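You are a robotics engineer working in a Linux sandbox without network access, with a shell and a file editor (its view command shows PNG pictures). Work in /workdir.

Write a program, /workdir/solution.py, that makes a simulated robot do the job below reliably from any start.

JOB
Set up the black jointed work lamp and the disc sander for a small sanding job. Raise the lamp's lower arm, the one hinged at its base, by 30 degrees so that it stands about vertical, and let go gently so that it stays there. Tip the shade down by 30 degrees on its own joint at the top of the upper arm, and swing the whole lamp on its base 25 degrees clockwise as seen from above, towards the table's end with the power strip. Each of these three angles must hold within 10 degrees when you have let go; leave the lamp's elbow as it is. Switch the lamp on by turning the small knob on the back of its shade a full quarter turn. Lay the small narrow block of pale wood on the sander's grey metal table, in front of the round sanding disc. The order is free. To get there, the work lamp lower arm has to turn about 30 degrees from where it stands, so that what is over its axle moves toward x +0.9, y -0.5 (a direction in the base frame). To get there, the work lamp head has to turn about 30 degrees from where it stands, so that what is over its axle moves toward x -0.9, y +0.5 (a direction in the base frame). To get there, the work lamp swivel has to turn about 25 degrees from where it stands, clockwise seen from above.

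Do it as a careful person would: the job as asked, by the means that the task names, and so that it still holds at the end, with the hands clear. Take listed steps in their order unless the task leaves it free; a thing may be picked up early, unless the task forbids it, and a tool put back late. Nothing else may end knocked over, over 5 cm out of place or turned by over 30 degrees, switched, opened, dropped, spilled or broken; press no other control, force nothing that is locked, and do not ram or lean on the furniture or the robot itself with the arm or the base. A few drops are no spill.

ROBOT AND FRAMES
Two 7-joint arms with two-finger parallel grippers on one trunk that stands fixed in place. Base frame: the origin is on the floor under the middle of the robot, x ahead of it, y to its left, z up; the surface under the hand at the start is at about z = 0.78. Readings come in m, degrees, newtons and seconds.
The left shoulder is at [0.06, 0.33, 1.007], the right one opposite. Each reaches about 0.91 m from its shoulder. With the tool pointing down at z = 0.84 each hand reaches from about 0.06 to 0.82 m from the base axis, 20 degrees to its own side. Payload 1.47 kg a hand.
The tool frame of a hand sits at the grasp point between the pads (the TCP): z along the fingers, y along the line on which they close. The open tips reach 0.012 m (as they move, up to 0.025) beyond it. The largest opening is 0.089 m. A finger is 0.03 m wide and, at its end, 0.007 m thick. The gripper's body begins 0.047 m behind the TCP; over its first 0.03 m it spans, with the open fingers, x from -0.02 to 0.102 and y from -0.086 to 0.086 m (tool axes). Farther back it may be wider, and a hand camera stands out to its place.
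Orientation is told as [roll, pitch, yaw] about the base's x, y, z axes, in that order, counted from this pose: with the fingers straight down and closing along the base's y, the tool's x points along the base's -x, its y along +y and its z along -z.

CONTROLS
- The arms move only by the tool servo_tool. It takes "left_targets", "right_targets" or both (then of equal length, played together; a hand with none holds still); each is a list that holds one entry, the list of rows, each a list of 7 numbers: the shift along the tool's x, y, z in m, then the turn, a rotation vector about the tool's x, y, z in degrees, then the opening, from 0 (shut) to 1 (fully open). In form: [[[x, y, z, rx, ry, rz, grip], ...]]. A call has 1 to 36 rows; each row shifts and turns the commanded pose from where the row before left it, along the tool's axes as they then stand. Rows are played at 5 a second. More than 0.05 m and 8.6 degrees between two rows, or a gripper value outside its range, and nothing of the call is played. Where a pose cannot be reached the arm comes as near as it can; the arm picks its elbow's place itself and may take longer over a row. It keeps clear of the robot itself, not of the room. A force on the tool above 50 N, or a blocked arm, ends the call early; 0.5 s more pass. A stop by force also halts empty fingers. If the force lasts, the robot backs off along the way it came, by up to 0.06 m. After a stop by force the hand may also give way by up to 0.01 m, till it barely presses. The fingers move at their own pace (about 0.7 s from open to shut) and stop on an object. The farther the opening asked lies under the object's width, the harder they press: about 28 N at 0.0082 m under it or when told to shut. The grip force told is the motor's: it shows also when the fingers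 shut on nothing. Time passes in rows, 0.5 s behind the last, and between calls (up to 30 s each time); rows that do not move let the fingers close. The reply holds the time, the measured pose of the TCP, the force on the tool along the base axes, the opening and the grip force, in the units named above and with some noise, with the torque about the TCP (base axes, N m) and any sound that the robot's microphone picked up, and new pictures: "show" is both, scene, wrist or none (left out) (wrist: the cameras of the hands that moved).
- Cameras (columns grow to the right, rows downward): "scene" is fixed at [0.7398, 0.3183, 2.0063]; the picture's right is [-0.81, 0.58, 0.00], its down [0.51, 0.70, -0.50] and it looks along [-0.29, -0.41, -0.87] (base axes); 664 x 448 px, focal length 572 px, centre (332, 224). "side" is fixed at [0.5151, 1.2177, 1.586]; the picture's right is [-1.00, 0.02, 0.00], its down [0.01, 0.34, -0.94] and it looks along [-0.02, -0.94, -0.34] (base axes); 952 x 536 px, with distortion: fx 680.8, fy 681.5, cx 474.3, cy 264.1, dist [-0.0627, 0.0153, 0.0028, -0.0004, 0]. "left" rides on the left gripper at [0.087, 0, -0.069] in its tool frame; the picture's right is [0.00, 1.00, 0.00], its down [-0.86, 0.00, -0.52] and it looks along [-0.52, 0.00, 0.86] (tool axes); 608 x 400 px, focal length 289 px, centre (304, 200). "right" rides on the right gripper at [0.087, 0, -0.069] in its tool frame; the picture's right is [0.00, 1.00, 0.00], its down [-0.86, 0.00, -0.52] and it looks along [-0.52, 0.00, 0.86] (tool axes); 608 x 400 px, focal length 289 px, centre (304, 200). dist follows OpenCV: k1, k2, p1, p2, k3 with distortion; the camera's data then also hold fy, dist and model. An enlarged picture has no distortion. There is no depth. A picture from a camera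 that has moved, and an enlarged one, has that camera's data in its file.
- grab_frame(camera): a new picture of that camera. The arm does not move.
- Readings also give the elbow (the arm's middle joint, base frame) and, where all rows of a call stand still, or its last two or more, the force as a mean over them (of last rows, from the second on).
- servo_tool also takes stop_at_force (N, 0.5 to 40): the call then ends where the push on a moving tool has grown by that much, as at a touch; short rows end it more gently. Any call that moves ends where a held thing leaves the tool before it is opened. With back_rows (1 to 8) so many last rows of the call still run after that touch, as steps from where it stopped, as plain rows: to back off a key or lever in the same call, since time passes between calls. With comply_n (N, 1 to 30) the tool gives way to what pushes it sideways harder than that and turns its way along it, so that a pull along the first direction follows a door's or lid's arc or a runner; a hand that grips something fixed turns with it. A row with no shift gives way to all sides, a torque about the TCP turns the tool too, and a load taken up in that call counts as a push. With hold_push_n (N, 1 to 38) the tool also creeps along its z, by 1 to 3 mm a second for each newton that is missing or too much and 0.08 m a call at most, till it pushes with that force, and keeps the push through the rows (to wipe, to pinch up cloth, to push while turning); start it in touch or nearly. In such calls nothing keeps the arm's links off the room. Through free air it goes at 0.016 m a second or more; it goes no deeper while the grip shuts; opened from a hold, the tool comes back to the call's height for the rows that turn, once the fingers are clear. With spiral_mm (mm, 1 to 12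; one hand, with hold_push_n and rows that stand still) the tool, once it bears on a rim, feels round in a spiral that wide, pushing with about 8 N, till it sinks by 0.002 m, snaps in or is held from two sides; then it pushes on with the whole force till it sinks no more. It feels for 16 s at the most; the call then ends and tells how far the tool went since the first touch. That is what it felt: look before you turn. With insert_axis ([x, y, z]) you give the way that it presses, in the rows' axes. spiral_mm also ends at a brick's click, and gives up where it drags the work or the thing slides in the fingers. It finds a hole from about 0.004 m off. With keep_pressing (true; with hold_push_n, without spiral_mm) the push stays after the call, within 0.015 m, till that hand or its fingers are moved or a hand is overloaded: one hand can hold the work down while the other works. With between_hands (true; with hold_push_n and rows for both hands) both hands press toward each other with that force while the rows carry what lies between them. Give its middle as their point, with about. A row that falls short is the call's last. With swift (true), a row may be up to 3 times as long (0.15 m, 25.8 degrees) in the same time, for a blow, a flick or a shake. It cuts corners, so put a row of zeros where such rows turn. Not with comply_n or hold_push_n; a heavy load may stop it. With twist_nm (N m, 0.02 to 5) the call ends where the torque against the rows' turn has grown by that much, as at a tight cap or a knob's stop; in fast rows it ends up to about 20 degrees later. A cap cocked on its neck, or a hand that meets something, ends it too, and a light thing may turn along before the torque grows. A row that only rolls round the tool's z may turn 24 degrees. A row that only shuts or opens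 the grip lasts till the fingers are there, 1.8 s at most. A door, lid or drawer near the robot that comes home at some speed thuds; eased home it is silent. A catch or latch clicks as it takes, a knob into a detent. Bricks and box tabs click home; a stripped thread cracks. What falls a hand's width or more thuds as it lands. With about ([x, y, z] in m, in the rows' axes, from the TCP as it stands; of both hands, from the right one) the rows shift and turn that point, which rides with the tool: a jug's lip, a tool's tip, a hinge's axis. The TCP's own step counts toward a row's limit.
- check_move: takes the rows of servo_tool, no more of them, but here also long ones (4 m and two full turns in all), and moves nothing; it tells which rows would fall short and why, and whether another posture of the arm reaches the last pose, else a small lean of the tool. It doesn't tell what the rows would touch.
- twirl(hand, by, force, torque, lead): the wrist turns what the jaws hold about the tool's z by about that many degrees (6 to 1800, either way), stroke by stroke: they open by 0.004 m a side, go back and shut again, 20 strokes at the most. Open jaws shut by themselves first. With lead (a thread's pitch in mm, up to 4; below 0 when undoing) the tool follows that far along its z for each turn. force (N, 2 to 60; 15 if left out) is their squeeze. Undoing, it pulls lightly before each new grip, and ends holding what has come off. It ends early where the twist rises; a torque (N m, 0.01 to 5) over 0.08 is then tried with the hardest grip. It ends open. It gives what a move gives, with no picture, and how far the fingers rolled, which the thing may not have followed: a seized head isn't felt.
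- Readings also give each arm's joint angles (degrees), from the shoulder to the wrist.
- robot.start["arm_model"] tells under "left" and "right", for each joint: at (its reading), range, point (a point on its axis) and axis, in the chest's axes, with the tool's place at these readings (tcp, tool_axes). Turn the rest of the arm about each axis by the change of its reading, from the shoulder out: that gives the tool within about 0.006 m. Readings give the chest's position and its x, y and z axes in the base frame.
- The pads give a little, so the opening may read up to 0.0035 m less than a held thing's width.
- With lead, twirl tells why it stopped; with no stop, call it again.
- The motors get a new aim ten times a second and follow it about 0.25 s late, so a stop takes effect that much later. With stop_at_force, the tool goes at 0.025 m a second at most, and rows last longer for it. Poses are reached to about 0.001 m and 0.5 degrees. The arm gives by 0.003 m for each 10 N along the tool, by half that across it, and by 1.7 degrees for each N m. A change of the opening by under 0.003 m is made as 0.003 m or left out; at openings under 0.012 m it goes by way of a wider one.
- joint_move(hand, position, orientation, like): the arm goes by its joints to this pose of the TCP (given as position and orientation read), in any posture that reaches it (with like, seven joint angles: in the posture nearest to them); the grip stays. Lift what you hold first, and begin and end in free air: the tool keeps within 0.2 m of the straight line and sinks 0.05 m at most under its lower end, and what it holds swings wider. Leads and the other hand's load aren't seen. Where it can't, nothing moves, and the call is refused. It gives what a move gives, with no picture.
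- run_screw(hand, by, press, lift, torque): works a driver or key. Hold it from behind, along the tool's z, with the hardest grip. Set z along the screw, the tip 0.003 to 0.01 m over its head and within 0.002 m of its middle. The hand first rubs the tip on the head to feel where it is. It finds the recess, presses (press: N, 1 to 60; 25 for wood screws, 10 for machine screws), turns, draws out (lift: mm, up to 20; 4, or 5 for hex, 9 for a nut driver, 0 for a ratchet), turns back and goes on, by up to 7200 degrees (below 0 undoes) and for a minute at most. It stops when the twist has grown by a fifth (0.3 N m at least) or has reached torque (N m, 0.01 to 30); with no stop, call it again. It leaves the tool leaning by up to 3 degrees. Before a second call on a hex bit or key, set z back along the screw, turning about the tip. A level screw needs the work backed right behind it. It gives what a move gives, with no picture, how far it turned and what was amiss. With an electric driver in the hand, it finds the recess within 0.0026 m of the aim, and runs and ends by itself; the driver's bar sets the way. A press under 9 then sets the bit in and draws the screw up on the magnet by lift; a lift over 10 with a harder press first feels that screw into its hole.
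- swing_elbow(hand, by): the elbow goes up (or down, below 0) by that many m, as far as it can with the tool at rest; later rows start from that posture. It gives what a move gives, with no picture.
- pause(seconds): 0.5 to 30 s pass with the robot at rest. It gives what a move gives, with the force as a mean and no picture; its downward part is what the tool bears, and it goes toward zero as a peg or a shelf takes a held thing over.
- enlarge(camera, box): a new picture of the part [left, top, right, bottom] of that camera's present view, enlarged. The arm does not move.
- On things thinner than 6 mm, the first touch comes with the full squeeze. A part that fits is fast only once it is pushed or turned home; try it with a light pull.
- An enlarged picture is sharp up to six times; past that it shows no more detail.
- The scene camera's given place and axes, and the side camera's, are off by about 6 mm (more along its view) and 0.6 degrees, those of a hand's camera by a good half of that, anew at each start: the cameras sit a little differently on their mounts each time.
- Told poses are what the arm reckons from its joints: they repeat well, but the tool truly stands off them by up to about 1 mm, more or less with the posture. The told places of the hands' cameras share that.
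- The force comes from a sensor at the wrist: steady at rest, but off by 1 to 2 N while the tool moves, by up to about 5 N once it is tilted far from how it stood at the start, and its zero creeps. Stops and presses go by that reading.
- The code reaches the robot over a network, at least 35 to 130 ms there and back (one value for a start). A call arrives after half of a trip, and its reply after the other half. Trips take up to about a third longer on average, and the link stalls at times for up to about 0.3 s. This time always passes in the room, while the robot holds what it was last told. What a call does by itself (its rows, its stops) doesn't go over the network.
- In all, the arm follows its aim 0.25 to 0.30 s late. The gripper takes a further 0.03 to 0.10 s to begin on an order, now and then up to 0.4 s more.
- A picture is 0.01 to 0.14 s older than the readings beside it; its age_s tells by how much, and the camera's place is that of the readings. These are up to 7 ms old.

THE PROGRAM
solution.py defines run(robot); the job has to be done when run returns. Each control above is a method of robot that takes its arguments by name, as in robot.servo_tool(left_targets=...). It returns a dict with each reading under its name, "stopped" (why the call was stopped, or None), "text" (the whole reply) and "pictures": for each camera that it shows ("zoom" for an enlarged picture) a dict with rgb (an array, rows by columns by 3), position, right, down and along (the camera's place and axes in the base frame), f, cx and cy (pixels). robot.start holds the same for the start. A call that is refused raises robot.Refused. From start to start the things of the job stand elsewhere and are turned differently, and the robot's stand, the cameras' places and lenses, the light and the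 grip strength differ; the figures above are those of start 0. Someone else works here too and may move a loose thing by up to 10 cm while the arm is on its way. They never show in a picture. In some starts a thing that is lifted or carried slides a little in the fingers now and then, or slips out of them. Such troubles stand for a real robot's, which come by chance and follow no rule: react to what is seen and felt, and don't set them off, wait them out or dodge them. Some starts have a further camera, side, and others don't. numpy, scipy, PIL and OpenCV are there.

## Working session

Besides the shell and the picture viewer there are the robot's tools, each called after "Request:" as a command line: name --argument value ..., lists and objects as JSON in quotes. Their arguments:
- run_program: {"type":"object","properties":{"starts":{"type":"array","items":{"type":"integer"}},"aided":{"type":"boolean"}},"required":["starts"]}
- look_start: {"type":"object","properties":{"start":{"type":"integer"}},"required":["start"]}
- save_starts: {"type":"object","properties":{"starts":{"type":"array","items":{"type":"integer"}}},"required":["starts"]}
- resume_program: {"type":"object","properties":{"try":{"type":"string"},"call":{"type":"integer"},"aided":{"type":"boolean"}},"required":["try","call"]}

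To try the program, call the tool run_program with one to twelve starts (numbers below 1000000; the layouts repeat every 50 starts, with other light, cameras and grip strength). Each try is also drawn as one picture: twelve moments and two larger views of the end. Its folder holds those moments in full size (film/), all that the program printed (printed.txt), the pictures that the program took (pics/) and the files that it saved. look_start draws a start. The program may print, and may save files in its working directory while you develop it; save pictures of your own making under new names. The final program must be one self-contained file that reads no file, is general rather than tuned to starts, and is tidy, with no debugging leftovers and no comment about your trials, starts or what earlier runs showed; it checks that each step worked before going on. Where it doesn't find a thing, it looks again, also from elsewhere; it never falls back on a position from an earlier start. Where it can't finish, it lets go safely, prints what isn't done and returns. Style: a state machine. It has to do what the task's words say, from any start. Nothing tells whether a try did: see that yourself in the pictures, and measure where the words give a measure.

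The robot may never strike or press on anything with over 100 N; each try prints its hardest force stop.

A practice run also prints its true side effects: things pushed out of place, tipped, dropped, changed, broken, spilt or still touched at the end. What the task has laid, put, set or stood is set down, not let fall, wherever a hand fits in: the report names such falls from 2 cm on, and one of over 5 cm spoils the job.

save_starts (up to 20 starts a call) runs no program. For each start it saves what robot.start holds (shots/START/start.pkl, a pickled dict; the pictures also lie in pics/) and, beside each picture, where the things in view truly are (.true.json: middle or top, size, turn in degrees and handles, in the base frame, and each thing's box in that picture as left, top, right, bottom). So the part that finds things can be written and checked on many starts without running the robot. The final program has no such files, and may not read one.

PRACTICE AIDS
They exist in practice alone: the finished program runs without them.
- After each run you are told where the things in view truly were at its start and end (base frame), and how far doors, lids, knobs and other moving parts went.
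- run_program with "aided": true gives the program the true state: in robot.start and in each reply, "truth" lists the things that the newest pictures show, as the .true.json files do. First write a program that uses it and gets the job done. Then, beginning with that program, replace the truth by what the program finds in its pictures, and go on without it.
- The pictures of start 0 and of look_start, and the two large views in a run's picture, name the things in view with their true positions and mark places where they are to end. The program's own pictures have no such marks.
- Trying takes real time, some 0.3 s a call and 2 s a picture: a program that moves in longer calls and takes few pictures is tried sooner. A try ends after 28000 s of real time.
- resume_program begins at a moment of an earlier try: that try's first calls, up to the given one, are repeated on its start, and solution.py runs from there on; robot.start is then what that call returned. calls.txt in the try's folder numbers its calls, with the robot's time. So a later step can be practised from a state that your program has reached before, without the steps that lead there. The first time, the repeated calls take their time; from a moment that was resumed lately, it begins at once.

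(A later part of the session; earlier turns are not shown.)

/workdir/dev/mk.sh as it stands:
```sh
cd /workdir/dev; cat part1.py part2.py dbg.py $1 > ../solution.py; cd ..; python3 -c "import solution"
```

```bash
cd /workdir; sed -n 420,900p dev/part2.py; cat dev/dbg.py dev/x4.py
```

```text
        return self.sander.body() @ shift([x, y, height]) @ turn(Z, yaw) @ hold

    def carry_pose(self, x, y, yaw):
        return self.over_table(x, y, CARRY_HEIGHT, yaw, self.grasp.hold)

    def from_table(self, pose):
        return move(np.linalg.inv(self.sander.body()), pose[:3, 3])

    def wrist_angle(self, pose):
        """The right arm's last joint when it reaches the pose from straight above."""
        return wrap(azimuth(pose[:3, 3] - self.right.pivots[0]) - azimuth(pose[:3, 1]) - 90)

    def present_wrist(self):
        return self.right.joints[6] + wrap(self.wrist_angle(self.right.pose) - self.right.joints[6])

    def downward_posture(self, pose):
        bearing = azimuth(pose[:3, 3] - self.right.pivots[0])
        return self.right.posture(pose, np.array([bearing, 15, 0, 80, 0, 80, self.wrist_angle(pose)]))

    def overview(self, wrist):
        """The pose high over the bench where the wrist can turn freely, at this angle of it."""
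        pose = self.over_table(-0.045, -0.48, 0.27)
        return pose @ turn(Z, np.clip(wrist, -160, 160) - self.wrist_angle(pose))

    def rise(self, wrist):
        """Go up to the overview, and turn the wrist there."""
        hand = self.right
        if hand.pose[2, 3] < self.overview(wrist)[2, 3] - 0.02:
            hand.follow([self.overview(self.present_wrist())])
        hand.travel(self.downward_posture(self.overview(wrist)))

    def holds_block(self):
        self.right.rest()
        return 0.018 < self.right.opening < self.grasp.opening - 0.008

    def look_for(self, shapes, view, centre, extent, height_spread=0.002):
        """The shapes' best fit over the bench near `centre` and at about its height, or None."""
        states = candidates(shapes[0], [view], np.r_[centre, 0], extent, range(0, 180, 10), 0.004)
        states = [state for state in states if view.shows(shapes[0].points(state))
                  and self.from_table(shift(state[:3]))[0] > BENCH_FRONT - 0.03]
        tracks = [Track(shape, state, [0.01, 0.01, height_spread, 10], self.lamp)
                  for shape, state in product(shapes, states)]
        return best_fit(tracks, [view], 0.004, 0.8)

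    def note_cleaner(self, view, centre):
        """Count the yellow belt cleaning block among the obstacles, if the view shows it."""
        cleaner = self.look_for([CLEANER], view, centre, (0.16, 0.32))
        if cleaner:
            corners = move(np.linalg.inv(self.sander.body()), CLEANER.points(cleaner.state))
            self.obstacles = np.vstack([OBSTACLES, [[corners.min(0), corners.max(0)]]])

    def find_block(self):
        """Look over the bench, then on and under the sander's table, then farther out."""
        hand = self.right
        self.rise(CARRY_WRIST)
        hand.rest(FULL_OPENING)
        overview = hand.pose
        lookouts = (overview, self.over_table(-0.06, -0.17, 0.14),
                    self.over_table(-0.12, -0.07, 0.07) @ turn(Y, -20), self.over_table(-0.05, -0.62, 0.22, -55))
        for pose in lookouts:
            hand.follow([overview, pose])
            view = hand.look()
            below = np.r_[pose[:2, 3] + 0.05 * X[:2], self.lamp.state[2]]
            self.note_cleaner(view, below)
            self.block = (self.look_for(BLOCKS, view, below, (0.24, 0.32))
                          or self.look_for(BLOCKS, view, self.sander.state[:3], (0.08, 0.12))
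                          or self.look_for(BLOCKS, view, below + 0.025 * Z, (0.16, 0.32), 0.01))
            if self.block:
                return self.finish if self.block_in_place() else self.pick_block
        raise Trouble("the block is not to be seen")

    def clearance(self, points):
        """The least gap between the points and the obstacles."""
        points = move(np.linalg.inv(self.sander.body()), points)[:, None]
        gaps = np.maximum(self.obstacles[:, 0] - points, points - self.obstacles[:, 1]).clip(0)
        return np.linalg.norm(gaps, axis=2).min()

    def room_for(self, pose, opening):
        """The gripper's clearance on the way from the overview to the pose."""
        start, standoff = self.overview(self.wrist_angle(pose)), pose @ shift(-0.12 * Z)
        way = [pose, pose @ shift(-0.05 * Z)] + [shift(share * (start - standoff)[:3, 3]) @ standoff
                                                 for share in (0, 0.25, 0.5)]
        points = gripper_points(opening)
        return self.clearance(np.vstack([move(each, points) for each in way]))

    def grasp_options(self):
        """Ways to hold the block, with costs: upright and square across its middle is best.

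        The jaws straighten a block that they meet askew. Ways that have just failed cost more.
        """
        for yaw, along, lean in product(range(0, 360, 15), (0, -0.015, 0.015), range(0, 51, 10)):
            sine, cosine = np.sin(np.radians(lean)), np.cos(np.radians(lean))
            hold = (shift([along - 0.012 * sine, 0, TIP_LENGTH * cosine + 0.015 * sine + 0.002])
                    @ turn(Y, -lean) @ FINGERS_DOWN)
            pose = self.block.body() @ turn(Z, yaw) @ hold
            wrist, (square, askew) = self.wrist_angle(pose), np.abs(turn(Z, yaw)[:2, 0])
            if abs(wrist) < 165 and (along == 0 or askew < 0.6):
                failed = sum((pose[:3, 1] @ miss[:3, 1]) ** 8 for miss in self.misses
                             if np.linalg.norm((pose - miss)[:3, 3]) < 0.03)
                cost = lean / 10 + 100 * abs(along) + askew * (5 + 4 * square) + wrist / 200 + 8 * failed
                yield cost, pose, Grasp(yaw, hold, min(0.018 + 0.028 * square + 0.072 * askew, FULL_OPENING))

    def plan_grasp(self):
        """The cheapest way to hold the block for which there is room and reach."""
        best, least = None, np.inf
        for cost, pose, grasp in sorted(self.grasp_options(), key=lambda option: option[0]):
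            if cost >= least:
                break
            room = self.room_for(pose, grasp.opening)
            cost += 400 * max(0.015 - room, 0)
            place = self.over_table(0.01, 0.01, CARRY_HEIGHT, hold=grasp.hold)
            if room > 0.002 and cost < least and all(self.downward_posture(each) is not None
                                                     for each in (pose, place)):
                best, least = grasp, cost
        if best is None:
            raise Trouble("there is no room to grasp the block")
        return best

    def pick_block(self):
        """Come down on the block in stages, looking at each in case it has been moved."""
        hand = self.right
        self.grasp = self.plan_grasp()
        planned = self.block.state
        goal = self.block.body() @ turn(Z, self.grasp.yaw) @ self.grasp.hold
        self.misses.append(goal)
        self.rise(self.wrist_angle(goal))
        hand.grip = self.grasp.opening / FULL_OPENING
        for distance in (0.12, 0.06):
            hand.go(goal @ shift(-distance * Z), within=0.03)
            hand.rest()
            view = hand.look()
            self.block = (self.look_for(BLOCKS, view, planned[:3], (0.12, 0.12))
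                          or self.look_for(BLOCKS, view, planned[:3], (0.04, 0.04), 0.012))
            if self.block is None:
                raise Trouble("the block has gone")
            turned = wrap(2 * (self.block.state[3] - planned[3])) / 2
            if np.linalg.norm(self.block.state[:3] - planned[:3]) > 0.018 or abs(turned) > 15:
                self.misses.pop()
                return self.pick_block
            heading = planned[3] + turned + self.grasp.yaw
            goal = shift(np.r_[self.block.state[:2], planned[2]]) @ turn(Z, heading) @ self.grasp.hold
        hand.engaged = True
        hand.go(goal @ shift(-0.055 * Z))
        if hand.follow([goal], stop_at_force=6):
            hand.follow([hand.pose @ shift(-0.002 * Z)])
        if np.linalg.norm(offset_between(hand.pose, goal)[0]) > 0.016:
            raise Trouble("something is in the fingers' way")
        hand.rest(0)
        self.carrying = True
        if not self.holds_block():
            raise Trouble("the block is not between the fingers")
        self.misses.clear()
        hand.go(*self.way_out(), step=0.02)
        return self.place_block

    def way_out(self):
        """Lift the block to carrying height, first drawing it clear of what overhangs it."""
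        pose = shift(0.008 * Z) @ self.right.pose
        ring = lathe(self.block.state[:3], Z, [(0.075, 0.042)])
        draws = [-distance * axis for distance in np.arange(0, 0.12, 0.005) for axis in self.sander.body().T[:2, :3]]
        clear = shift(next((draw for draw in draws if self.clearance(ring + draw) > 0.004), ORIGIN)) @ pose
        return pose, clear, shift((self.carry_pose(0, 0, 0) - clear)[2, 3] * Z) @ clear

    def set_down(self, gap):
        """Lower the held block, expected this high over a surface, until it touches."""
        hand = self.right
        start = hand.pose
        return bool(gap > 0.035 and hand.follow([shift((0.03 - gap) * Z) @ start], stop_at_force=4)
                    or hand.follow([shift(-(gap + 0.018) * Z) @ start], step=0.0015, stop_at_force=3))

    def place_block(self):
        """Carry the block round the front of the sander and lay it in the middle of its table."""
        hand = self.right
        spin = self.present_wrist() - CARRY_WRIST
        if spin > 70:
            hand.travel(self.downward_posture(turn(Z, spin, hand.pose[:3, 3]) @ hand.pose))
        stops = [stop for stop in CARRY_WAY if stop[1] > self.from_table(hand.pose)[1]] + [(0, 0, 0)]
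        hand.go(*(self.carry_pose(*stop) for stop in stops), within=0.02)
        if not self.set_down(CARRY_HEIGHT) or not self.holds_block():
            raise Trouble("the block did not come down on the table")
        self.carrying = False
        hand.rest(self.grasp.opening)
        hand.withdraw(0.04)
        hand.go(self.over_table(-0.035, -0.04, 0.13, hold=self.grasp.hold), within=0.04)
        hand.rest(FULL_OPENING)
        self.block = self.look_for(BLOCKS, hand.look(), self.sander.state[:3], (0.08, 0.12))
        return self.finish if self.block and self.block_in_place() else self.find_block

    def block_in_place(self):
        return np.all(np.abs(self.from_table(self.block.body())) < [0.025, 0.04, 0.015])

    def finish(self):
        self.undone.discard(BLOCK_STEP)
        self.rise(CARRY_WRIST)
        self.right.travel(self.right.home)
        return None


def run(robot):
    Job(robot).run()


# ---- development logging
np.set_printoptions(precision=3, suppress=True, linewidth=200)
_truth = {}
def _wrap_robot(robot):
    for n in ('servo_tool', 'joint_move', 'grab_frame'):
        def mk(f, n):
            def g(**k):
                r = f(**k)
                for x in r.get('truth') or []: _truth[x['name']] = x
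                if n != 'grab_frame':
                    s = k.get('hand') or [a[:-8] for a in k if a.endswith('_targets')][0]
                    extra = {a: b for a, b in r.items() if 'sound' in a or 'leant' in a or 'hear' in a}
                    print('   .', n[:2], s[0], 't', r['t'], np.array(r[s + '_position']), 'F', r[s + '_ft_force'], 'T', r[s + '_wrist_torque'], 'o', r[s + '_opening'], np.round(r[s + '_joint angles']).astype(int), (r['stopped'] or '')[:110], extra or '')
                return r
            return g
        setattr(robot, n, mk(getattr(robot, n), n))
def _tl(): return [_truth.get('work lamp ' + n, {}).get('now') for n in ('swivel', 'lower arm', 'upper arm', 'head', 'switch')]
def _log(name):
    f = getattr(Job, name)
    def g(self, *a, **k):
        if name not in ('watch_lamp', 'look_for', 'plan_grasp'): print('==', name)
        r = f(self, *a, **k)
        if name == 'watch_lamp': print('  lamp', self.lamp.state - [0, 0, 0, 126.6, 0, 0, 0], 'sup %.2f' % self.lamp.support, 'knob', move(self.lamp.body(SHADE), KNOB_FOOT), 'TRUE', _tl(), _truth.get('work lamp switch', {}).get('pivot'))
        if name == 'look_for': print('  block' if a[0] is BLOCKS else '  yellow', r and (r.state, a[0].index(r.shape), round(float(r.support), 2)), [_truth.get('wood scrap' if a[0] is BLOCKS else 'belt cleaning block', {}).get(k) for k in ('centre', 'yaw', 'tilt')])
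        if name == 'plan_grasp': print('  grasp yaw', r.yaw, 'lean', round(np.degrees(np.arccos(-r.hold[2, 2]))), r.hold[:3, 3])
        if name == 'survey': print('  lamp', self.lamp.state, round(self.lamp.support, 2), 'sander', self.sander.state, round(self.sander.support, 2))
        return r
    g.__name__ = name; setattr(Job, name, g)
for _n in 'survey switch_on take_arm swing_lamp tip_shade raise_arm check_lamp make_room find_block pick_block place_block finish watch_lamp look_for plan_grasp'.split(): _log(_n)
def run(robot):
    import io, contextlib, sys
    buf = io.StringIO()
    class R: pass
    r = R(); r.start = robot.start; r.Refused = robot.Refused
    for n in ('servo_tool', 'joint_move', 'grab_frame'): setattr(r, n, getattr(robot, n))
    _wrap_robot(r)
    try:
        with contextlib.redirect_stdout(buf): (dev_main(r) if 'dev_main' in globals() else Job(r).run())
    finally:
        open('log.txt', 'w').write(buf.getvalue())
        print('\n'.join(l for l in buf.getvalue().splitlines() if not l.startswith((' ', '=='))))

def dev_main(r):
    job = Job(r); hand = job.right
    rng = np.random.default_rng(int(r.start['pictures']['scene']['f'] * 1000))
    job.survey(); job.switch_on(); job.take_arm(); job.swing_lamp(); job.raise_arm(); job.visits[job.check_lamp] = 4; job.check_lamp(); job.make_room()
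    def cycle():
        state = job.find_block; pass
        for n in range(9):
            try: state = state()
            except (Trouble, r.Refused) as t:
                print(' trouble', t); job.let_go(); state = job.find_block
            if state == job.finish: state = job.pick_block
            if state == job.place_block: return n
        return 0
    res = []
    for k in range(11):
        n = cycle()
        t = _truth.get('wood scrap', {})
        if not n:
            print('LOST', k, t.get('centre'), t.get('tilt')); break
        res.append(n)
        if k == 10: break
        try:
            spin = job.present_wrist() - CARRY_WRIST
            if spin > 70: hand.travel(job.downward_posture(turn(Z, spin, hand.pose[:3, 3]) @ hand.pose))
            back = [s for s in CARRY_WAY if s[1] < job.from_table(hand.pose)[1]][::-1]
            st = (rng.uniform(-.05, .1), rng.uniform(-.7, -.38), -30)
            hand.go(*(job.carry_pose(*s) for s in back + [st]), within=0.03)
            rows = []; play = hand.play; hand.play = lambda rr, **k: rows.extend(rr)
            hand.follow([job.carry_pose(*s) for s in list(CARRY_WAY) + [(0, 0, 0)]], **CARRY_KW); hand.play = play
            i = rng.integers(0, len(rows) - 2)
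            rows = [row[:6] + [0.5 if j >= i else 0] for j, row in enumerate(rows[:i + 4])]
            hand.play(rows); hand.grip = 0.5
            r.grab_frame(camera='scene'); r.grab_frame(camera='right'); r.grab_frame(camera='side')
            t = _truth.get('wood scrap', {})
            print(' DROP at', job.from_table(hand.pose)[:2], 'lies', job.from_table(shift(t['centre'])), 'yaw', t['yaw'], 'tilt', t.get('tilt'))
        except Trouble as t: print(' trouble while carrying', t)
        job.carrying = False; job.let_go()
    job.let_go()
    print('RES', res)
CARRY_KW = {}
```

```bash
cd /workdir; sh dev/mk.sh x4.py; ls runs | tail -5
```

```text
020_start51
020_start60
020_start64
020_start65
020_start67
```

Request:
run_program --starts '[50,51,65,67,60,64]' --aided true

```text
start 50: the program ran to its end; ended at 471 s after 239 calls; force stops 0; side effects: wood scrap on the floor; picture: runs/021_start50/film.png
truly, at the start (base frame, m): work lamp lower arm middle [0.778, -0.126, 0.997], turned to 0.0 degrees (shut -35.0, open 10.0); work lamp head middle [0.471, 0.056, 1.24], turned to 0.0 degrees (shut -40.0, open 40.0); work lamp swivel middle [0.865, -0.19, 0.824], turned to 22.0 degrees (shut -46.0, open 40.0); work lamp switch middle [0.47, 0.122, 1.29], turned to 0.0 degrees (shut 0.0, open 90.0); wood scrap middle [0.512, -0.256, 0.793], turned 86.0 degrees; disc sander table middle [0.434, 0.148, 0.859], turned to 0.0 degrees (shut 0.0, open 22.0); disc sander disc middle [0.503, 0.16, 0.913], turned to 0.0 degrees (shut 0.0, open 360.0); work lamp upper arm middle [0.616, -0.033, 1.224], turned to 0.0 degrees (shut -40.0, open 15.0); power strip switch middle [0.415, 0.528, 0.838], turned to 36.0 degrees (shut 0.0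, open 36.0)
truly, at the end (base frame, m): work lamp lower arm middle [0.864, -0.173, 1.028], turned to -28.3 degrees (shut -35.0, open 10.0); work lamp head middle [0.751, -0.007, 1.41], turned to 0.3 degrees (shut -40.0, open 40.0); work lamp swivel middle [0.865, -0.19, 0.824], turned to -3.6 degrees (shut -46.0, open 40.0); work lamp switch middle [0.794, 0.03, 1.47], turned to 89.4 degrees (shut 0.0, open 90.0); wood scrap middle [0.105, 0.515, 0.014], turned -40.0 degrees; disc sander table middle [0.434, 0.148, 0.859], turned to 0.0 degrees (shut 0.0, open 22.0); curled sanding belt middle [0.4, -0.6, 0.805], turned -180.0 degrees; belt cleaning block middle [0.4, -0.214, 0.8], turned -180.0 degrees; oak coaster blank middle [0.63, -0.42, 0.788], turned -170.0 degrees; maple coaster blank middle [0.6, -0.3, 0.788], turned 180.0 degrees; power strip switch middle [0.415, 0.528, 0.838], turned to 36.0 degrees (shut 0.0, open 36.0); denim rag middle [0.474, -0.78, 0.796], its own corners [[0.538, -0.687, 0.782], [0.382, -0.719, 0.781], [0.396, -0.868, 0.781], [0.564, -0.843, 0.786]], 45% lying open
truly, parts that move: work lamp lower arm turns from -35 (shut) to 10 (open) degrees: 0 at the start, -28.3 to 0.1 on the way, -28.3 at the end; work lamp head turns from -40 (shut) to 40 (open) degrees: 0 at the start, 0 to 0.3 on the way, 0.3 at the end; work lamp swivel turns from -46 (shut) to 40 (open) degrees: 22 at the start, -3.7 to 22 on the way, -3.6 at the end; work lamp switch turns from 0 (shut) to 90 (open) degrees: 0 at the start, 0 to 89.4 on the way, 89.4 at the end; disc sander table turns from 0 (shut) to 22 (open) degrees: 0 at the start, 0 to 0 on the way, 0 at the end; disc sander disc turns from 0 (shut) to 360 (open) degrees: 0 at the start,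 0 to 0 on the way, 0 at the end; work lamp upper arm turns from -40 (shut) to 15 (open) degrees: 0 at the start, 0 to 0.2 on the way, 0.2 at the end; power strip switch turns from 0 (shut) to 36 (open) degrees: 36 at the start, 36 to 36 on the way, 36 at the end
LOST 3 [0.105, 0.515, 0.014] 90
RES [1, 3, 1]

start 51: the program ran to its end; ended at 593 s after 343 calls; force stops 0; side effects: wood scrap was dropped, not set down; picture: runs/021_start51/film.png
truly, at the start (base frame, m): work lamp lower arm middle [0.778, -0.076, 0.997], turned to 0.0 degrees (shut -35.0, open 10.0); work lamp head middle [0.471, 0.106, 1.24], turned to 0.0 degrees (shut -40.0, open 40.0); work lamp swivel middle [0.865, -0.14, 0.824], turned to 22.0 degrees (shut -46.0, open 40.0); work lamp switch middle [0.47, 0.172, 1.29], turned to 0.0 degrees (shut 0.0, open 90.0); wood scrap middle [0.463, -0.407, 0.793], turned 134.0 degrees; disc sander table middle [0.434, 0.198, 0.859], turned to 0.0 degrees (shut 0.0, open 22.0); disc sander disc middle [0.503, 0.21, 0.913], turned to 0.0 degrees (shut 0.0, open 360.0); work lamp upper arm middle [0.616, 0.017, 1.224], turned to 0.0 degrees (shut -40.0, open 15.0)
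truly, at the end (base frame, m): work lamp lower arm middle [0.864, -0.123, 1.028], turned to -28.3 degrees (shut -35.0, open 10.0); work lamp head middle [0.75, 0.042, 1.41], turned to 0.6 degrees (shut -40.0, open 40.0); work lamp swivel middle [0.865, -0.14, 0.824], turned to -3.4 degrees (shut -46.0, open 40.0); work lamp switch middle [0.793, 0.08, 1.47], turned to 89.5 degrees (shut 0.0, open 90.0); wood scrap middle [0.401, 0.126, 0.794], turned -51.0 degrees; disc sander table middle [0.434, 0.198, 0.859], turned to 0.0 degrees (shut 0.0, open 22.0); disc sander disc middle [0.503, 0.21, 0.913], turned to 0.0 degrees (shut 0.0, open 360.0); disc sander switch middle [0.452, -0.025, 0.83], turned to -0.0 degrees (shut 0.0, open 36.0); belt cleaning block middle [0.397, -0.178, 0.8], turned -179.0 degrees; power strip switch middle [0.415, 0.578, 0.838], turned to 36.0 degrees (shut 0.0, open 36.0); copper fitting middle [0.53, 0.475, 0.802], turned -170.0 degrees
truly, parts that move: work lamp lower arm turns from -35 (shut) to 10 (open) degrees: 0 at the start, -28.3 to 0 on the way, -28.3 at the end; work lamp head turns from -40 (shut) to 40 (open) degrees: 0 at the start, 0 to 0.6 on the way, 0.6 at the end; work lamp swivel turns from -46 (shut) to 40 (open) degrees: 22 at the start, -3.5 to 22 on the way, -3.4 at the end; work lamp switch turns from 0 (shut) to 90 (open) degrees: 0 at the start, 0 to 89.5 on the way, 89.5 at the end; disc sander table turns from 0 (shut) to 22 (open) degrees: 0 at the start, 0 to 0 on the way, 0 at the end; disc sander disc turns from 0 (shut) to 360 (open) degrees: 0 at the start, 0 to 0 on the way, 0 at the end; work lamp upper arm turns from -40 (shut) to 15 (open) degrees: 0 at the start, 0 to 0.2 on the way, 0.2 at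 the end; disc sander switch turns from 0 (shut) to 36 (open) degrees: -0 at the start, -0 to -0 on the way, -0 at the end
LOST 9 [0.401, 0.126, 0.794] 90
RES [1, 1, 1, 1, 1, 1, 1, 1, 1]

start 65: the program ran to its end; ended at 306 s after 156 calls; force stops 0; side effects: none; picture: runs/021_start65/film.png
truly, at the start (base frame, m): work lamp lower arm middle [0.778, -0.126, 0.997], turned to 0.0 degrees (shut -35.0, open 10.0); work lamp head middle [0.471, 0.056, 1.24], turned to 0.0 degrees (shut -40.0, open 40.0); work lamp swivel middle [0.865, -0.19, 0.824], turned to 22.0 degrees (shut -46.0, open 40.0); work lamp switch middle [0.47, 0.122, 1.29], turned to 0.0 degrees (shut 0.0, open 90.0); wood scrap middle [0.482, -0.485, 0.793], turned -9.0 degrees; disc sander table middle [0.434, 0.148, 0.859], turned to 0.0 degrees (shut 0.0, open 22.0); disc sander disc middle [0.503, 0.16, 0.913], turned to 0.0 degrees (shut 0.0, open 360.0); work lamp upper arm middle [0.616, -0.033, 1.224], turned to 0.0 degrees (shut -40.0, open 15.0); belt cleaning block middle [0.4, -0.371, 0.8], turned -180.0 degrees; power strip switch middle [0.415, 0.528, 0.838], turned to 36.0 degrees (shut 0.0, open 36.0)
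truly, at the end (base frame, m): work lamp lower arm middle [0.864, -0.172, 1.028], turned to -28.2 degrees (shut -35.0, open 10.0); work lamp head middle [0.75, -0.006, 1.409], turned to 0.6 degrees (shut -40.0, open 40.0); work lamp swivel middle [0.865, -0.19, 0.824], turned to -3.5 degrees (shut -46.0, open 40.0); work lamp switch middle [0.793, 0.032, 1.469], turned to 89.6 degrees (shut 0.0, open 90.0); wood scrap middle [0.402, 0.067, 0.794], turned -124.0 degrees; disc sander table middle [0.434, 0.148, 0.859], turned to 0.0 degrees (shut 0.0, open 22.0); disc sander disc middle [0.503, 0.16, 0.913], turned to 0.0 degrees (shut 0.0, open 360.0); disc sander switch middle [0.452, -0.075, 0.83], turned to -0.0 degrees (shut 0.0, open 36.0); copper fitting middle [0.53, 0.425, 0.802], turned -170.0 degrees
truly, parts that move: work lamp lower arm turns from -35 (shut) to 10 (open) degrees: 0 at the start, -28.2 to 0 on the way, -28.2 at the end; work lamp head turns from -40 (shut) to 40 (open) degrees: 0 at the start, 0 to 0.6 on the way, 0.6 at the end; work lamp swivel turns from -46 (shut) to 40 (open) degrees: 22 at the start, -3.5 to 22 on the way, -3.5 at the end; work lamp switch turns from 0 (shut) to 90 (open) degrees: 0 at the start, 0 to 89.6 on the way, 89.6 at the end; disc sander table turns from 0 (shut) to 22 (open) degrees: 0 at the start, 0 to 0 on the way, 0 at the end; disc sander disc turns from 0 (shut) to 360 (open) degrees: 0 at the start, 0 to 0 on the way, 0 at the end; work lamp upper arm turns from -40 (shut) to 15 (open) degrees: 0 at the start, 0 to 0.2 on the way, 0.2 at the end; power strip switch turns from 0 (shut) to 36 (open) degrees: 36 at the start, 36 to 36 on the way, 36 at the end
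LOST 1 [0.402, 0.067, 0.794] 90
RES [1]

start 67: the program ran to its end; ended at 283 s after 148 calls; force stops 0; side effects: none; picture: runs/021_start67/film.png
truly, at the start (base frame, m): work lamp lower arm middle [0.778, -0.126, 0.997], turned to 0.0 degrees (shut -35.0, open 10.0); work lamp head middle [0.471, 0.056, 1.24], turned to 0.0 degrees (shut -40.0, open 40.0); work lamp swivel middle [0.865, -0.19, 0.824], turned to 22.0 degrees (shut -46.0, open 40.0); work lamp switch middle [0.47, 0.122, 1.29], turned to 0.0 degrees (shut 0.0, open 90.0); wood scrap middle [0.5, -0.409, 0.793], turned 91.0 degrees; disc sander table middle [0.434, 0.148, 0.859], turned to 0.0 degrees (shut 0.0, open 22.0); disc sander disc middle [0.503, 0.16, 0.913], turned to 0.0 degrees (shut 0.0, open 360.0); work lamp upper arm middle [0.616, -0.033, 1.224], turned to 0.0 degrees (shut -40.0, open 15.0); belt cleaning block middle [0.4, -0.33, 0.8], turned -180.0 degrees; power strip switch middle [0.415, 0.528, 0.838], turned to 36.0 degrees (shut 0.0, open 36.0)
truly, at the end (base frame, m): work lamp lower arm middle [0.863, -0.171, 1.028], turned to -27.8 degrees (shut -35.0, open 10.0); work lamp head middle [0.747, -0.003, 1.409], turned to 0.3 degrees (shut -40.0, open 40.0); work lamp swivel middle [0.865, -0.19, 0.824], turned to -3.3 degrees (shut -46.0, open 40.0); work lamp switch middle [0.79, 0.034, 1.469], turned to 89.3 degrees (shut 0.0, open 90.0); wood scrap middle [0.421, 0.107, 0.793], turned -128.0 degrees; disc sander table middle [0.434, 0.148, 0.859], turned to 0.0 degrees (shut 0.0, open 22.0); disc sander disc middle [0.503, 0.16, 0.913], turned to 0.0 degrees (shut 0.0, open 360.0); disc sander switch middle [0.452, -0.075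, 0.83], turned to -0.0 degrees (shut 0.0, open 36.0); power strip switch middle [0.415, 0.528, 0.838], turned to 36.0 degrees (shut 0.0, open 36.0); copper fitting middle [0.53, 0.425, 0.802], turned -170.0 degrees; belt cleaning block middle [0.4, -0.33, 0.8], turned -180.0 degrees
truly, parts that move: work lamp lower arm turns from -35 (shut) to 10 (open) degrees: 0 at the start, -27.8 to 0 on the way, -27.8 at the end; work lamp head turns from -40 (shut) to 40 (open) degrees: 0 at the start, 0 to 0.3 on the way, 0.3 at the end; work lamp swivel turns from -46 (shut) to 40 (open) degrees: 22 at the start, -3.3 to 22.1 on the way, -3.3 at the end; work lamp switch turns from 0 (shut) to 90 (open) degrees: 0 at the start, 0 to 89.3 on the way, 89.3 at the end; disc sander table turns from 0 (shut) to 22 (open) degrees: 0 at the start, 0 to 0 on the way, 0 at the end; disc sander disc turns from 0 (shut) to 360 (open) degrees: 0 at the start, 0 to 0 on the way, 0 at the end; work lamp upper arm turns from -40 (shut) to 15 (open) degrees: 0 at the start, 0 to 0.2 on the way, 0.2 at the end; power strip switch turns from 0 (shut) to 36 (open) degrees: 36 at the start, 36 to 36 on the way, 36 at the end
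LOST 1 [0.421, 0.107, 0.793] 0
RES [1]

start 60: the program ran to its end; ended at 611 s after 386 calls; force stops 0; side effects: wood scrap was dropped, not set down; picture: runs/021_start60/film.png
truly, at the start (base frame, m): work lamp lower arm middle [0.778, -0.176, 0.997], turned to 0.0 degrees (shut -35.0, open 10.0); work lamp head middle [0.471, 0.006, 1.24], turned to 0.0 degrees (shut -40.0, open 40.0); work lamp swivel middle [0.865, -0.24, 0.824], turned to 22.0 degrees (shut -46.0, open 40.0); work lamp switch middle [0.47, 0.072, 1.29], turned to 0.0 degrees (shut 0.0, open 90.0); wood scrap middle [0.506, -0.452, 0.793], turned 160.0 degrees; disc sander table middle [0.434, 0.098, 0.859], turned to 0.0 degrees (shut 0.0, open 22.0); work lamp upper arm middle [0.616, -0.083, 1.224], turned to 0.0 degrees (shut -40.0, open 15.0); disc sander disc middle [0.503, 0.11, 0.913], turned to 0.0 degrees (shut 0.0, open 360.0); power strip switch middle [0.415, 0.478, 0.838], turned to 36.0 degrees (shut 0.0, open 36.0); belt cleaning block middle [0.4, -0.406, 0.8], turned -180.0 degrees
truly, at the end (base frame, m): work lamp lower arm middle [0.864, -0.223, 1.028], turned to -28.4 degrees (shut -35.0, open 10.0); work lamp head middle [0.75, -0.059, 1.411], turned to 0.4 degrees (shut -40.0, open 40.0); work lamp swivel middle [0.865, -0.24, 0.824], turned to -3.2 degrees (shut -46.0, open 40.0); work lamp switch middle [0.793, -0.021, 1.471], turned to 89.6 degrees (shut 0.0, open 90.0); wood scrap middle [0.454, -0.199, 0.793], turned -93.0 degrees; disc sander table middle [0.434, 0.098, 0.859], turned to 0.0 degrees (shut 0.0, open 22.0); disc sander switch middle [0.452, -0.125, 0.83], turned to 0.0 degrees (shut 0.0, open 36.0);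 belt cleaning block middle [0.4, -0.406, 0.8], turned -180.0 degrees; maple coaster blank middle [0.6, -0.35, 0.788], turned -180.0 degrees; oak coaster blank middle [0.63, -0.47, 0.788], turned -170.0 degrees; disc sander disc middle [0.503, 0.11, 0.913], turned to 0.0 degrees (shut 0.0, open 360.0); curled sanding belt middle [0.4, -0.65, 0.805], turned -180.0 degrees; power strip switch middle [0.415, 0.478, 0.838], turned to 36.0 degrees (shut 0.0, open 36.0)
truly, parts that move: work lamp lower arm turns from -35 (shut) to 10 (open) degrees: 0 at the start, -28.4 to 0 on the way, -28.4 at the end; work lamp head turns from -40 (shut) to 40 (open) degrees: 0 at the start, 0 to 0.4 on the way, 0.4 at the end; work lamp swivel turns from -46 (shut) to 40 (open) degrees: 22 at the start, -3.3 to 22 on the way, -3.2 at the end; work lamp switch turns from 0 (shut) to 90 (open) degrees: 0 at the start, 0 to 89.6 on the way, 89.6 at the end; disc sander table turns from 0 (shut) to 22 (open) degrees: 0 at the start, 0 to 0 on the way, 0 at the end; work lamp upper arm turns from -40 (shut) to 15 (open) degrees: 0 at the start, 0 to 0.2 on the way, 0.2 at the end; disc sander disc turns from 0 (shut) to 360 (open) degrees: 0 at the start, 0 to 0 on the way, 0 at the end; power strip switch turns from 0 (shut) to 36 (open) degrees: 36 at the start, 36 to 36 on the way, 36 at the end
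RES [1, 1, 1, 1, 1, 2, 3, 1, 1, 1, 1]

start 64: the program ran to its end; ended at 538 s after 348 calls; force stops 0; side effects: wood scrap was dropped, not set down; picture: runs/021_start64/film.png
truly, at the start (base frame, m): work lamp lower arm middle [0.728, -0.076, 0.997], turned to 0.0 degrees (shut -35.0, open 10.0); work lamp head middle [0.421, 0.106, 1.24], turned to 0.0 degrees (shut -40.0, open 40.0); work lamp swivel middle [0.815, -0.14, 0.824], turned to 22.0 degrees (shut -46.0, open 40.0); work lamp switch middle [0.42, 0.172, 1.29], turned to 0.0 degrees (shut 0.0, open 90.0); wood scrap middle [0.449, -0.18, 0.793], turned 39.0 degrees; disc sander table middle [0.384, 0.198, 0.859], turned to 0.0 degrees (shut 0.0, open 22.0); disc sander disc middle [0.453, 0.21, 0.913], turned to 0.0 degrees (shut 0.0, open 360.0); work lamp upper arm middle [0.566, 0.017, 1.224], turned to 0.0 degrees (shut -40.0, open 15.0)
truly, at the end (base frame, m): work lamp lower arm middle [0.813, -0.121, 1.028], turned to -27.8 degrees (shut -35.0, open 10.0); work lamp head middle [0.696, 0.045, 1.408], turned to 0.6 degrees (shut -40.0, open 40.0); work lamp swivel middle [0.815, -0.14, 0.824], turned to -2.8 degrees (shut -46.0, open 40.0); work lamp switch middle [0.738, 0.084, 1.468], turned to 89.4 degrees (shut 0.0, open 90.0); wood scrap middle [0.409, -0.173, 0.793], turned 164.0 degrees; disc sander table middle [0.384, 0.198, 0.859], turned to 0.0 degrees (shut 0.0, open 22.0); disc sander switch middle [0.402, -0.025, 0.83], turned to -0.0 degrees (shut 0.0, open 36.0); belt cleaning block middle [0.35, -0.019, 0.8], turned 177.0 degrees; maple coaster blank middle [0.55, -0.25, 0.788], turned -180.0 degrees; oak coaster blank middle [0.58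, -0.37, 0.788], turned -170.0 degrees; disc sander disc middle [0.453, 0.21, 0.913], turned to 0.0 degrees (shut 0.0, open 360.0); curled sanding belt middle [0.35, -0.55, 0.805], turned -180.0 degrees; power strip switch middle [0.365, 0.578, 0.838], turned to 36.0 degrees (shut 0.0, open 36.0); disc sander plug middle [0.462, 0.571, 0.848], turned -180.0 degrees
truly, parts that move: work lamp lower arm turns from -35 (shut) to 10 (open) degrees: 0 at the start, -27.8 to 0 on the way, -27.8 at the end; work lamp head turns from -40 (shut) to 40 (open) degrees: 0 at the start, 0 to 0.6 on the way, 0.6 at the end; work lamp swivel turns from -46 (shut) to 40 (open) degrees: 22 at the start, -3.3 to 22 on the way, -2.8 at the end; work lamp switch turns from 0 (shut) to 90 (open) degrees: 0 at the start, 0 to 89.4 on the way, 89.4 at the end; disc sander table turns from 0 (shut) to 22 (open) degrees: 0 at the start, 0 to 0 on the way, 0 at the end; disc sander disc turns from 0 (shut) to 360 (open) degrees: 0 at the start, 0 to 0 on the way, 0 at the end; work lamp upper arm turns from -40 (shut) to 15 (open) degrees: 0 at the start, 0 to 0.2 on the way, 0.2 at the end; disc sander switch turns from 0 (shut) to 36 (open) degrees: -0 at the start, -0 to -0 on the way, -0 at the end
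RES [1, 1, 1, 1, 1, 1, 1, 1, 1, 1, 1]
```

```bash
cd /workdir; for s in 50 51 65 67 60 64; do echo "--- $s"; grep -E '^ DROP|^ trouble|^LOST|^  grasp' runs/021_start$s/log.txt; done
```

```text
--- 50
  grasp yaw 180 lean 0 [0.    0.    0.027]
 DROP at [ 0.019 -0.369] lies [ 0.071 -0.429 -0.079] yaw 180.0 tilt 90
  grasp yaw 180 lean 0 [0.    0.    0.027]
 trouble the block is not between the fingers
  grasp yaw 0 lean 10 [-0.002  0.     0.029]
 DROP at [-0.047 -0.272] lies [ 0.142 -0.382 -0.08 ] yaw -17.0 tilt 180
  grasp yaw 180 lean 0 [0.    0.    0.027]
 DROP at [-0.042 -0.138] lies [-0.23   0.213 -0.831] yaw 147.0 tilt 81
 trouble the block is not to be seen
 trouble the block is not to be seen
 trouble the block is not to be seen
 trouble the block is not to be seen
  grasp yaw 345 lean 30 [-0.021  0.     0.031]
 trouble the block has gone
  grasp yaw 345 lean 40 [0.007 0.    0.031]
 trouble the block has gone
 trouble the block is not to be seen
LOST 3 [0.105, 0.515, 0.014] 90
--- 51
  grasp yaw 180 lean 0 [0.    0.    0.027]
 DROP at [ 0.023 -0.475] lies [ 0.117 -0.532 -0.082] yaw -112.0 tilt 90
  grasp yaw 180 lean 0 [0.    0.    0.027]
 DROP at [-0.044 -0.166] lies [-0.049 -0.307 -0.083] yaw 10.0 tilt 0
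  grasp yaw 330 lean 10 [-0.017  0.     0.029]
 DROP at [-0.036 -0.057] lies [-0.075 -0.194 -0.082] yaw 3.0 tilt 90
  grasp yaw 0 lean 0 [0.    0.    0.027]
 DROP at [-0.017 -0.056] lies [-0.05  -0.123 -0.083] yaw 7.0 tilt 0
  grasp yaw 0 lean 40 [-0.023  0.     0.031]
 DROP at [-0.005 -0.444] lies [-0.052 -0.549 -0.083] yaw 62.0 tilt 180
  grasp yaw 180 lean 0 [0.    0.    0.027]
 DROP at [-0.01  -0.028] lies [-0.068 -0.161 -0.082] yaw 18.0 tilt 90
  grasp yaw 0 lean 10 [-0.002  0.     0.029]
 DROP at [-0.021 -0.056] lies [-0.083 -0.115 -0.082] yaw 59.0 tilt 90
  grasp yaw 330 lean 10 [-0.002  0.     0.029]
 DROP at [-0.019 -0.056] lies [-0.067 -0.154 -0.082] yaw -2.0 tilt 90
  grasp yaw 0 lean 20 [-0.019  0.     0.031]
 DROP at [-0.027 -0.027] lies [-0.029 -0.071 -0.082] yaw -51.0 tilt 90
 trouble there is no room to grasp the block
 trouble there is no room to grasp the block
 trouble there is no room to grasp the block
 trouble there is no room to grasp the block
LOST 9 [0.401, 0.126, 0.794] 90
--- 65
  grasp yaw 0 lean 0 [0.    0.    0.027]
 DROP at [-0.018 -0.057] lies [-0.034 -0.08  -0.079] yaw -124.0 tilt 90
  grasp yaw 330 lean 50 [-0.024  0.     0.03 ]
 trouble the block has gone
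  grasp yaw 330 lean 50 [-0.024  0.     0.03 ]
 trouble the block has gone
  grasp yaw 330 lean 50 [-0.024  0.     0.03 ]
 trouble the block has gone
  grasp yaw 330 lean 50 [-0.024  0.     0.03 ]
 trouble the block has gone
LOST 1 [0.402, 0.067, 0.794] 90
--- 67
  grasp yaw 180 lean 0 [0.    0.    0.027]
 DROP at [-0.01  -0.028] lies [-0.017 -0.037 -0.077] yaw -128.0 tilt 0
 trouble the block is not to be seen
 trouble the block is not to be seen
 trouble there is no room to grasp the block
 trouble the block is not to be seen
 trouble there is no room to grasp the block
 trouble there is no room to grasp the block
LOST 1 [0.421, 0.107, 0.793] 0
--- 60
  grasp yaw 0 lean 0 [0.    0.    0.027]
 DROP at [-0.044 -0.14 ] lies [-0.056 -0.31  -0.076] yaw -13.0 tilt 90
  grasp yaw 180 lean 0 [0.    0.    0.027]
 DROP at [-0.045 -0.3  ] lies [ 0.001 -0.375 -0.077] yaw -26.0 tilt 0
  grasp yaw 180 lean 0 [0.    0.    0.027]
 trouble while carrying stopped in row 4 (right hand): the held thing left the tool; the commanded pose is now the measured one
  grasp yaw 180 lean 0 [0.    0.    0.027]
 DROP at [ 0.015 -0.43 ] lies [ 0.088 -0.538 -0.076] yaw -41.0 tilt 90
  grasp yaw 180 lean 0 [0.    0.    0.027]
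 DROP at [ 0.004 -0.352] lies [ 0.049 -0.443 -0.076] yaw -30.0 tilt 90
  grasp yaw 180 lean 0 [0.    0.    0.027]
  grasp yaw 180 lean 0 [0.    0.    0.027]
 DROP at [-0.044 -0.194] lies [-0.031 -0.259 -0.076] yaw -100.0 tilt 90
  grasp yaw 0 lean 10 [-0.017  0.     0.029]
 trouble stopped in row 7 (right hand): the held thing left the tool; the commanded pose is now the measured one
  grasp yaw 0 lean 0 [-0.015  0.     0.027]
 DROP at [-0.06  -0.271] lies [-0.061 -0.29  -0.077] yaw 159.0 tilt 0
  grasp yaw 180 lean 10 [-0.002  0.     0.029]
 DROP at [-0.045 -0.192] lies [-0.008 -0.239 -0.076] yaw 142.0 tilt 90
  grasp yaw 210 lean 30 [-0.021  0.     0.031]
 DROP at [-0.028 -0.028] lies [-0.055 -0.216 -0.076] yaw -105.0 tilt 90
  grasp yaw 270 lean 0 [0.    0.    0.027]
 DROP at [-0.046 -0.3  ] lies [-0.046 -0.301  0.039] yaw -105.0 tilt 90
  grasp yaw 345 lean 30 [-0.021  0.     0.031]
--- 64
  grasp yaw 180 lean 0 [0.    0.    0.027]
 DROP at [-0.045 -0.166] lies [-0.021 -0.349 -0.081] yaw 166.0 tilt 180
  grasp yaw 180 lean 0 [0.    0.    0.027]
 DROP at [-0.018 -0.056] lies [-0.053 -0.109 -0.08 ] yaw -77.0 tilt 90
  grasp yaw 345 lean 10 [-0.017  0.     0.029]
 DROP at [ 0.004 -0.363] lies [-0.046 -0.526 -0.08 ] yaw -120.0 tilt 90
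  grasp yaw 180 lean 0 [0.    0.    0.027]
 DROP at [-0.029 -0.317] lies [-0.069 -0.504 -0.081] yaw -114.0 tilt 180
  grasp yaw 180 lean 0 [0.    0.    0.027]
 DROP at [-0.046 -0.194] lies [-0.077 -0.27  -0.08 ] yaw -13.0 tilt 90
  grasp yaw 180 lean 0 [-0.015  0.     0.027]
 DROP at [ 0.012 -0.527] lies [-0.005 -0.594 -0.081] yaw 58.0 tilt 180
  grasp yaw 180 lean 0 [0.    0.    0.027]
 DROP at [ 0.029 -0.422] lies [-0.006 -0.584 -0.08 ] yaw 72.0 tilt 90
  grasp yaw 180 lean 0 [0.    0.    0.027]
 DROP at [ 0.004 -0.352] lies [ 0.059 -0.396 -0.08 ] yaw 140.0 tilt 90
  grasp yaw 180 lean 0 [0.    0.    0.027]
 DROP at [-0.049 -0.246] lies [-0.012 -0.361 -0.081] yaw 146.0 tilt 0
  grasp yaw 180 lean 0 [0.    0.    0.027]
 DROP at [0. 0.] lies [-0.019 -0.056  0.011] yaw -170.0 tilt 0
  grasp yaw 0 lean 0 [0.    0.    0.027]
```

```bash
cd /workdir; ls runs/021_start65/pics | tail -22; grep -n -A40 'DROP at' runs/021_start65/log.txt | cut -c1-200 | head -60; cat dev/mont.py
```

```text
153_right.json
153_right.png
156_right.json
156_right.png
158_right.json
158_right.png
164_right.json
164_right.png
169_right.json
169_right.png
171_right.json
171_right.png
174_right.json
174_right.png
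179_right.json
179_right.png
184_right.json
184_right.png
186_right.json
186_right.png
189_right.json
189_right.png
90: DROP at [-0.018 -0.057] lies [-0.034 -0.08  -0.079] yaw -124.0 tilt 90
91-   . se r t 137.9 [0.418 0.09  0.93 ] F [0.1, 0.7, -0.6] T [-0.12, 0.01, 0.0] o 0.0472 [  29   19   23  100   -8   62 -125]  
92-   . se r t 139.3 [0.418 0.09  0.999] F [0.6, 0.5, 0.0] T [-0.09, 0.09, -0.01] o 0.0472 [  29   16   24   92   -7   73 -126]  
93-== find_block
94-   . se r t 143.7 [ 0.39  -0.332  1.143] F [0.1, 0.8, -0.2] T [-0.11, 0.02, 0.0] o 0.0472 [   5  -27   -4  113   -2   93 -128]  
95-   . jo r t 145.2 [ 0.39  -0.333  1.143] F [0.6, 0.6, 0.0] T [-0.1, 0.09, 0.0] o 0.0472 [  -1  -26    0  113    0   93 -150]  
96-   . se r t 147.0 [ 0.39  -0.333  1.143] F [0.6, 0.6, -0.1] T [-0.09, 0.09, -0.01] o 0.0888 [  -1  -26    0  113    0   93 -150]  
97-   . se r t 148.0 [ 0.39  -0.333  1.143] F [0.6, 0.4, 0.0] T [-0.07, 0.08, -0.01] o 0.0888 [  -1  -26    0  113    0   93 -150]  
98-  yellow (array([ 0.402, -0.368,  0.776, 90.236]), 0, 0.92) [[0.4, -0.371, 0.8], -180.0, 0]
99-  block None [[0.402, 0.067, 0.794], -124.0, 90]
100-  block None [[0.402, 0.067, 0.794], -124.0, 90]
101-  block None [[0.402, 0.067, 0.794], -124.0, 90]
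102-   . se r t 154.1 [ 0.376 -0.024  1.014] F [0.7, 0.8, -0.4] T [-0.12, 0.11, 0.0] o 0.0888 [  19   -8   24  117    4   70 -139]  
103-  yellow None [[0.4, -0.371, 0.8], -180.0, 0]
104-  block None [[0.402, 0.067, 0.794], -124.0, 90]
105-  block None [[0.402, 0.067, 0.794], -124.0, 90]
106-  block None [[0.402, 0.067, 0.794], -124.0, 90]
107-   . se r t 163.0 [0.316 0.078 0.943] F [0.2, 0.6, -0.2] T [-0.09, 0.02, -0.03] o 0.0888 [  10   -3   54  126  -21   49 -103]  
108-  yellow None [[0.4, -0.371, 0.8], -180.0, 0]
109-  block (array([ 0.4  ,  0.069,  0.78 , 56.379]), 1, 0.93) [[0.402, 0.067, 0.794], -124.0, 90]
110-== pick_block
111-  grasp yaw 330 lean 50 [-0.024  0.     0.03 ]
112-   . se r t 169.7 [ 0.39  -0.333  1.142] F [0.3, 0.6, -0.5] T [-0.08, 0.06, -0.01] o 0.0888 [  -6  -26    4  113    2   93 -124]  
113-   . jo r t 171.2 [ 0.39  -0.333  1.143] F [0.7, 0.4, -0.1] T [-0.05, 0.09, 0.0] o 0.0888 [   1  -26   -1  113   -1   93 -155]  
114-   . se r t 175.6 [0.298 0.018 0.886] F [0.2, 0.7, -0.5] T [-0.04, -0.03, -0.06] o 0.078 [  -8  -40   80  167    0  -13 -125]  
115-   . se r t 177.0 [0.298 0.018 0.886] F [0.1, 0.8, -0.3] T [-0.06, -0.02, -0.07] o 0.078 [  -8  -40   80  167    0  -13 -125]  
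116-  block None [[0.402, 0.067, 0.794], -124.0, 90]
117-  block None [[0.402, 0.067, 0.794], -124.0, 90]
118- trouble the block has gone
119-== find_block
120-   . se r t 182.5 [ 0.39  -0.332  1.143] F [0.0, 0.4, -0.4] T [-0.05, 0.0, 0.0] o 0.078 [   1  -27   -1  113    0   93 -150]  
121-   . se r t 184.1 [ 0.39  -0.332  1.143] F [0.1, 0.5, -0.4] T [-0.07, 0.0, 0.0] o 0.0888 [   1  -27   -1  113    0   93 -150]  
122-   . se r t 185.2 [ 0.39  -0.332  1.143] F [0.1, 0.4, -0.2] T [-0.05, 0.01, 0.0] o 0.0888 [   1  -27   -1  113    0   93 -150]  
123-  yellow (array([ 0.402, -0.369,  0.776, 90.373]), 0, 0.96) [[0.4, -0.371, 0.8], -180.0, 0]
124-  block None [[0.402, 0.067, 0.794], -124.0, 90]
125-  block None [[0.402, 0.067, 0.794], -124.0, 90]
126-  block None [[0.402, 0.067, 0.794], -124.0, 90]
127-   . se r t 191.4 [ 0.376 -0.025  1.014] F [0.3, 0.3, -0.4] T [-0.04, 0.05, 0.0] o 0.0888 [  18   -8   24  117    4   70 -139]  
128-  yellow None [[0.4, -0.371, 0.8], -180.0, 0]
129-  block None [[0.402, 0.067, 0.794], -124.0, 90]
130-  block None [[0.402, 0.067, 0.794], -124.0, 90]
import cv2,sys,numpy as np,os
def mont(ims,out,cols=3,W=608,labels=None):
    H=int(W*ims[0].shape[0]/ims[0].shape[1]); o=[]
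    for i,im in enumerate(ims):
        im=cv2.resize(im,(W,H),interpolation=cv2.INTER_AREA if im.shape[1]>W else cv2.INTER_CUBIC)
        if labels: cv2.putText(im,str(labels[i]),(4,18),0,.6,(0,0,255),2)
        o.append(im)
    while len(o)%cols: o.append(o[0]*0)
    cv2.imwrite(out,np.vstack([np.hstack(o[i:i+cols]) for i in range(0,len(o),cols)]))
if __name__=='__main__':
    fs=sys.argv[3:]
    mont([cv2.imread(f) for f in fs],'/workdir/dev/a.jpg',int(sys.argv[1]),int(sys.argv[2]),['/'.join(f.split('/')[-3::2])[:-4] for f in fs])
```

```bash
cd /workdir; ls runs/021_start65/pics/*right.png | tail -18 | head -8; ls runs/021_start67/pics/*right.png | tail -18|head -9; python3 dev/mont.py 3 608 $(ls runs/021_start65/pics/*right.png | tail -4) $(ls runs/021_start67/pics/*right.png | tail -2)
```

```text
runs/021_start65/pics/124_right.png
runs/021_start65/pics/127_right.png
runs/021_start65/pics/133_right.png
runs/021_start65/pics/138_right.png
runs/021_start65/pics/140_right.png
runs/021_start65/pics/143_right.png
runs/021_start65/pics/149_right.png
runs/021_start65/pics/153_right.png
runs/021_start67/pics/123_right.png
runs/021_start67/pics/128_right.png
runs/021_start67/pics/130_right.png
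runs/021_start67/pics/133_right.png
runs/021_start67/pics/135_right.png
runs/021_start67/pics/140_right.png
runs/021_start67/pics/142_right.png
runs/021_start67/pics/145_right.png
runs/021_start67/pics/150_right.png
```

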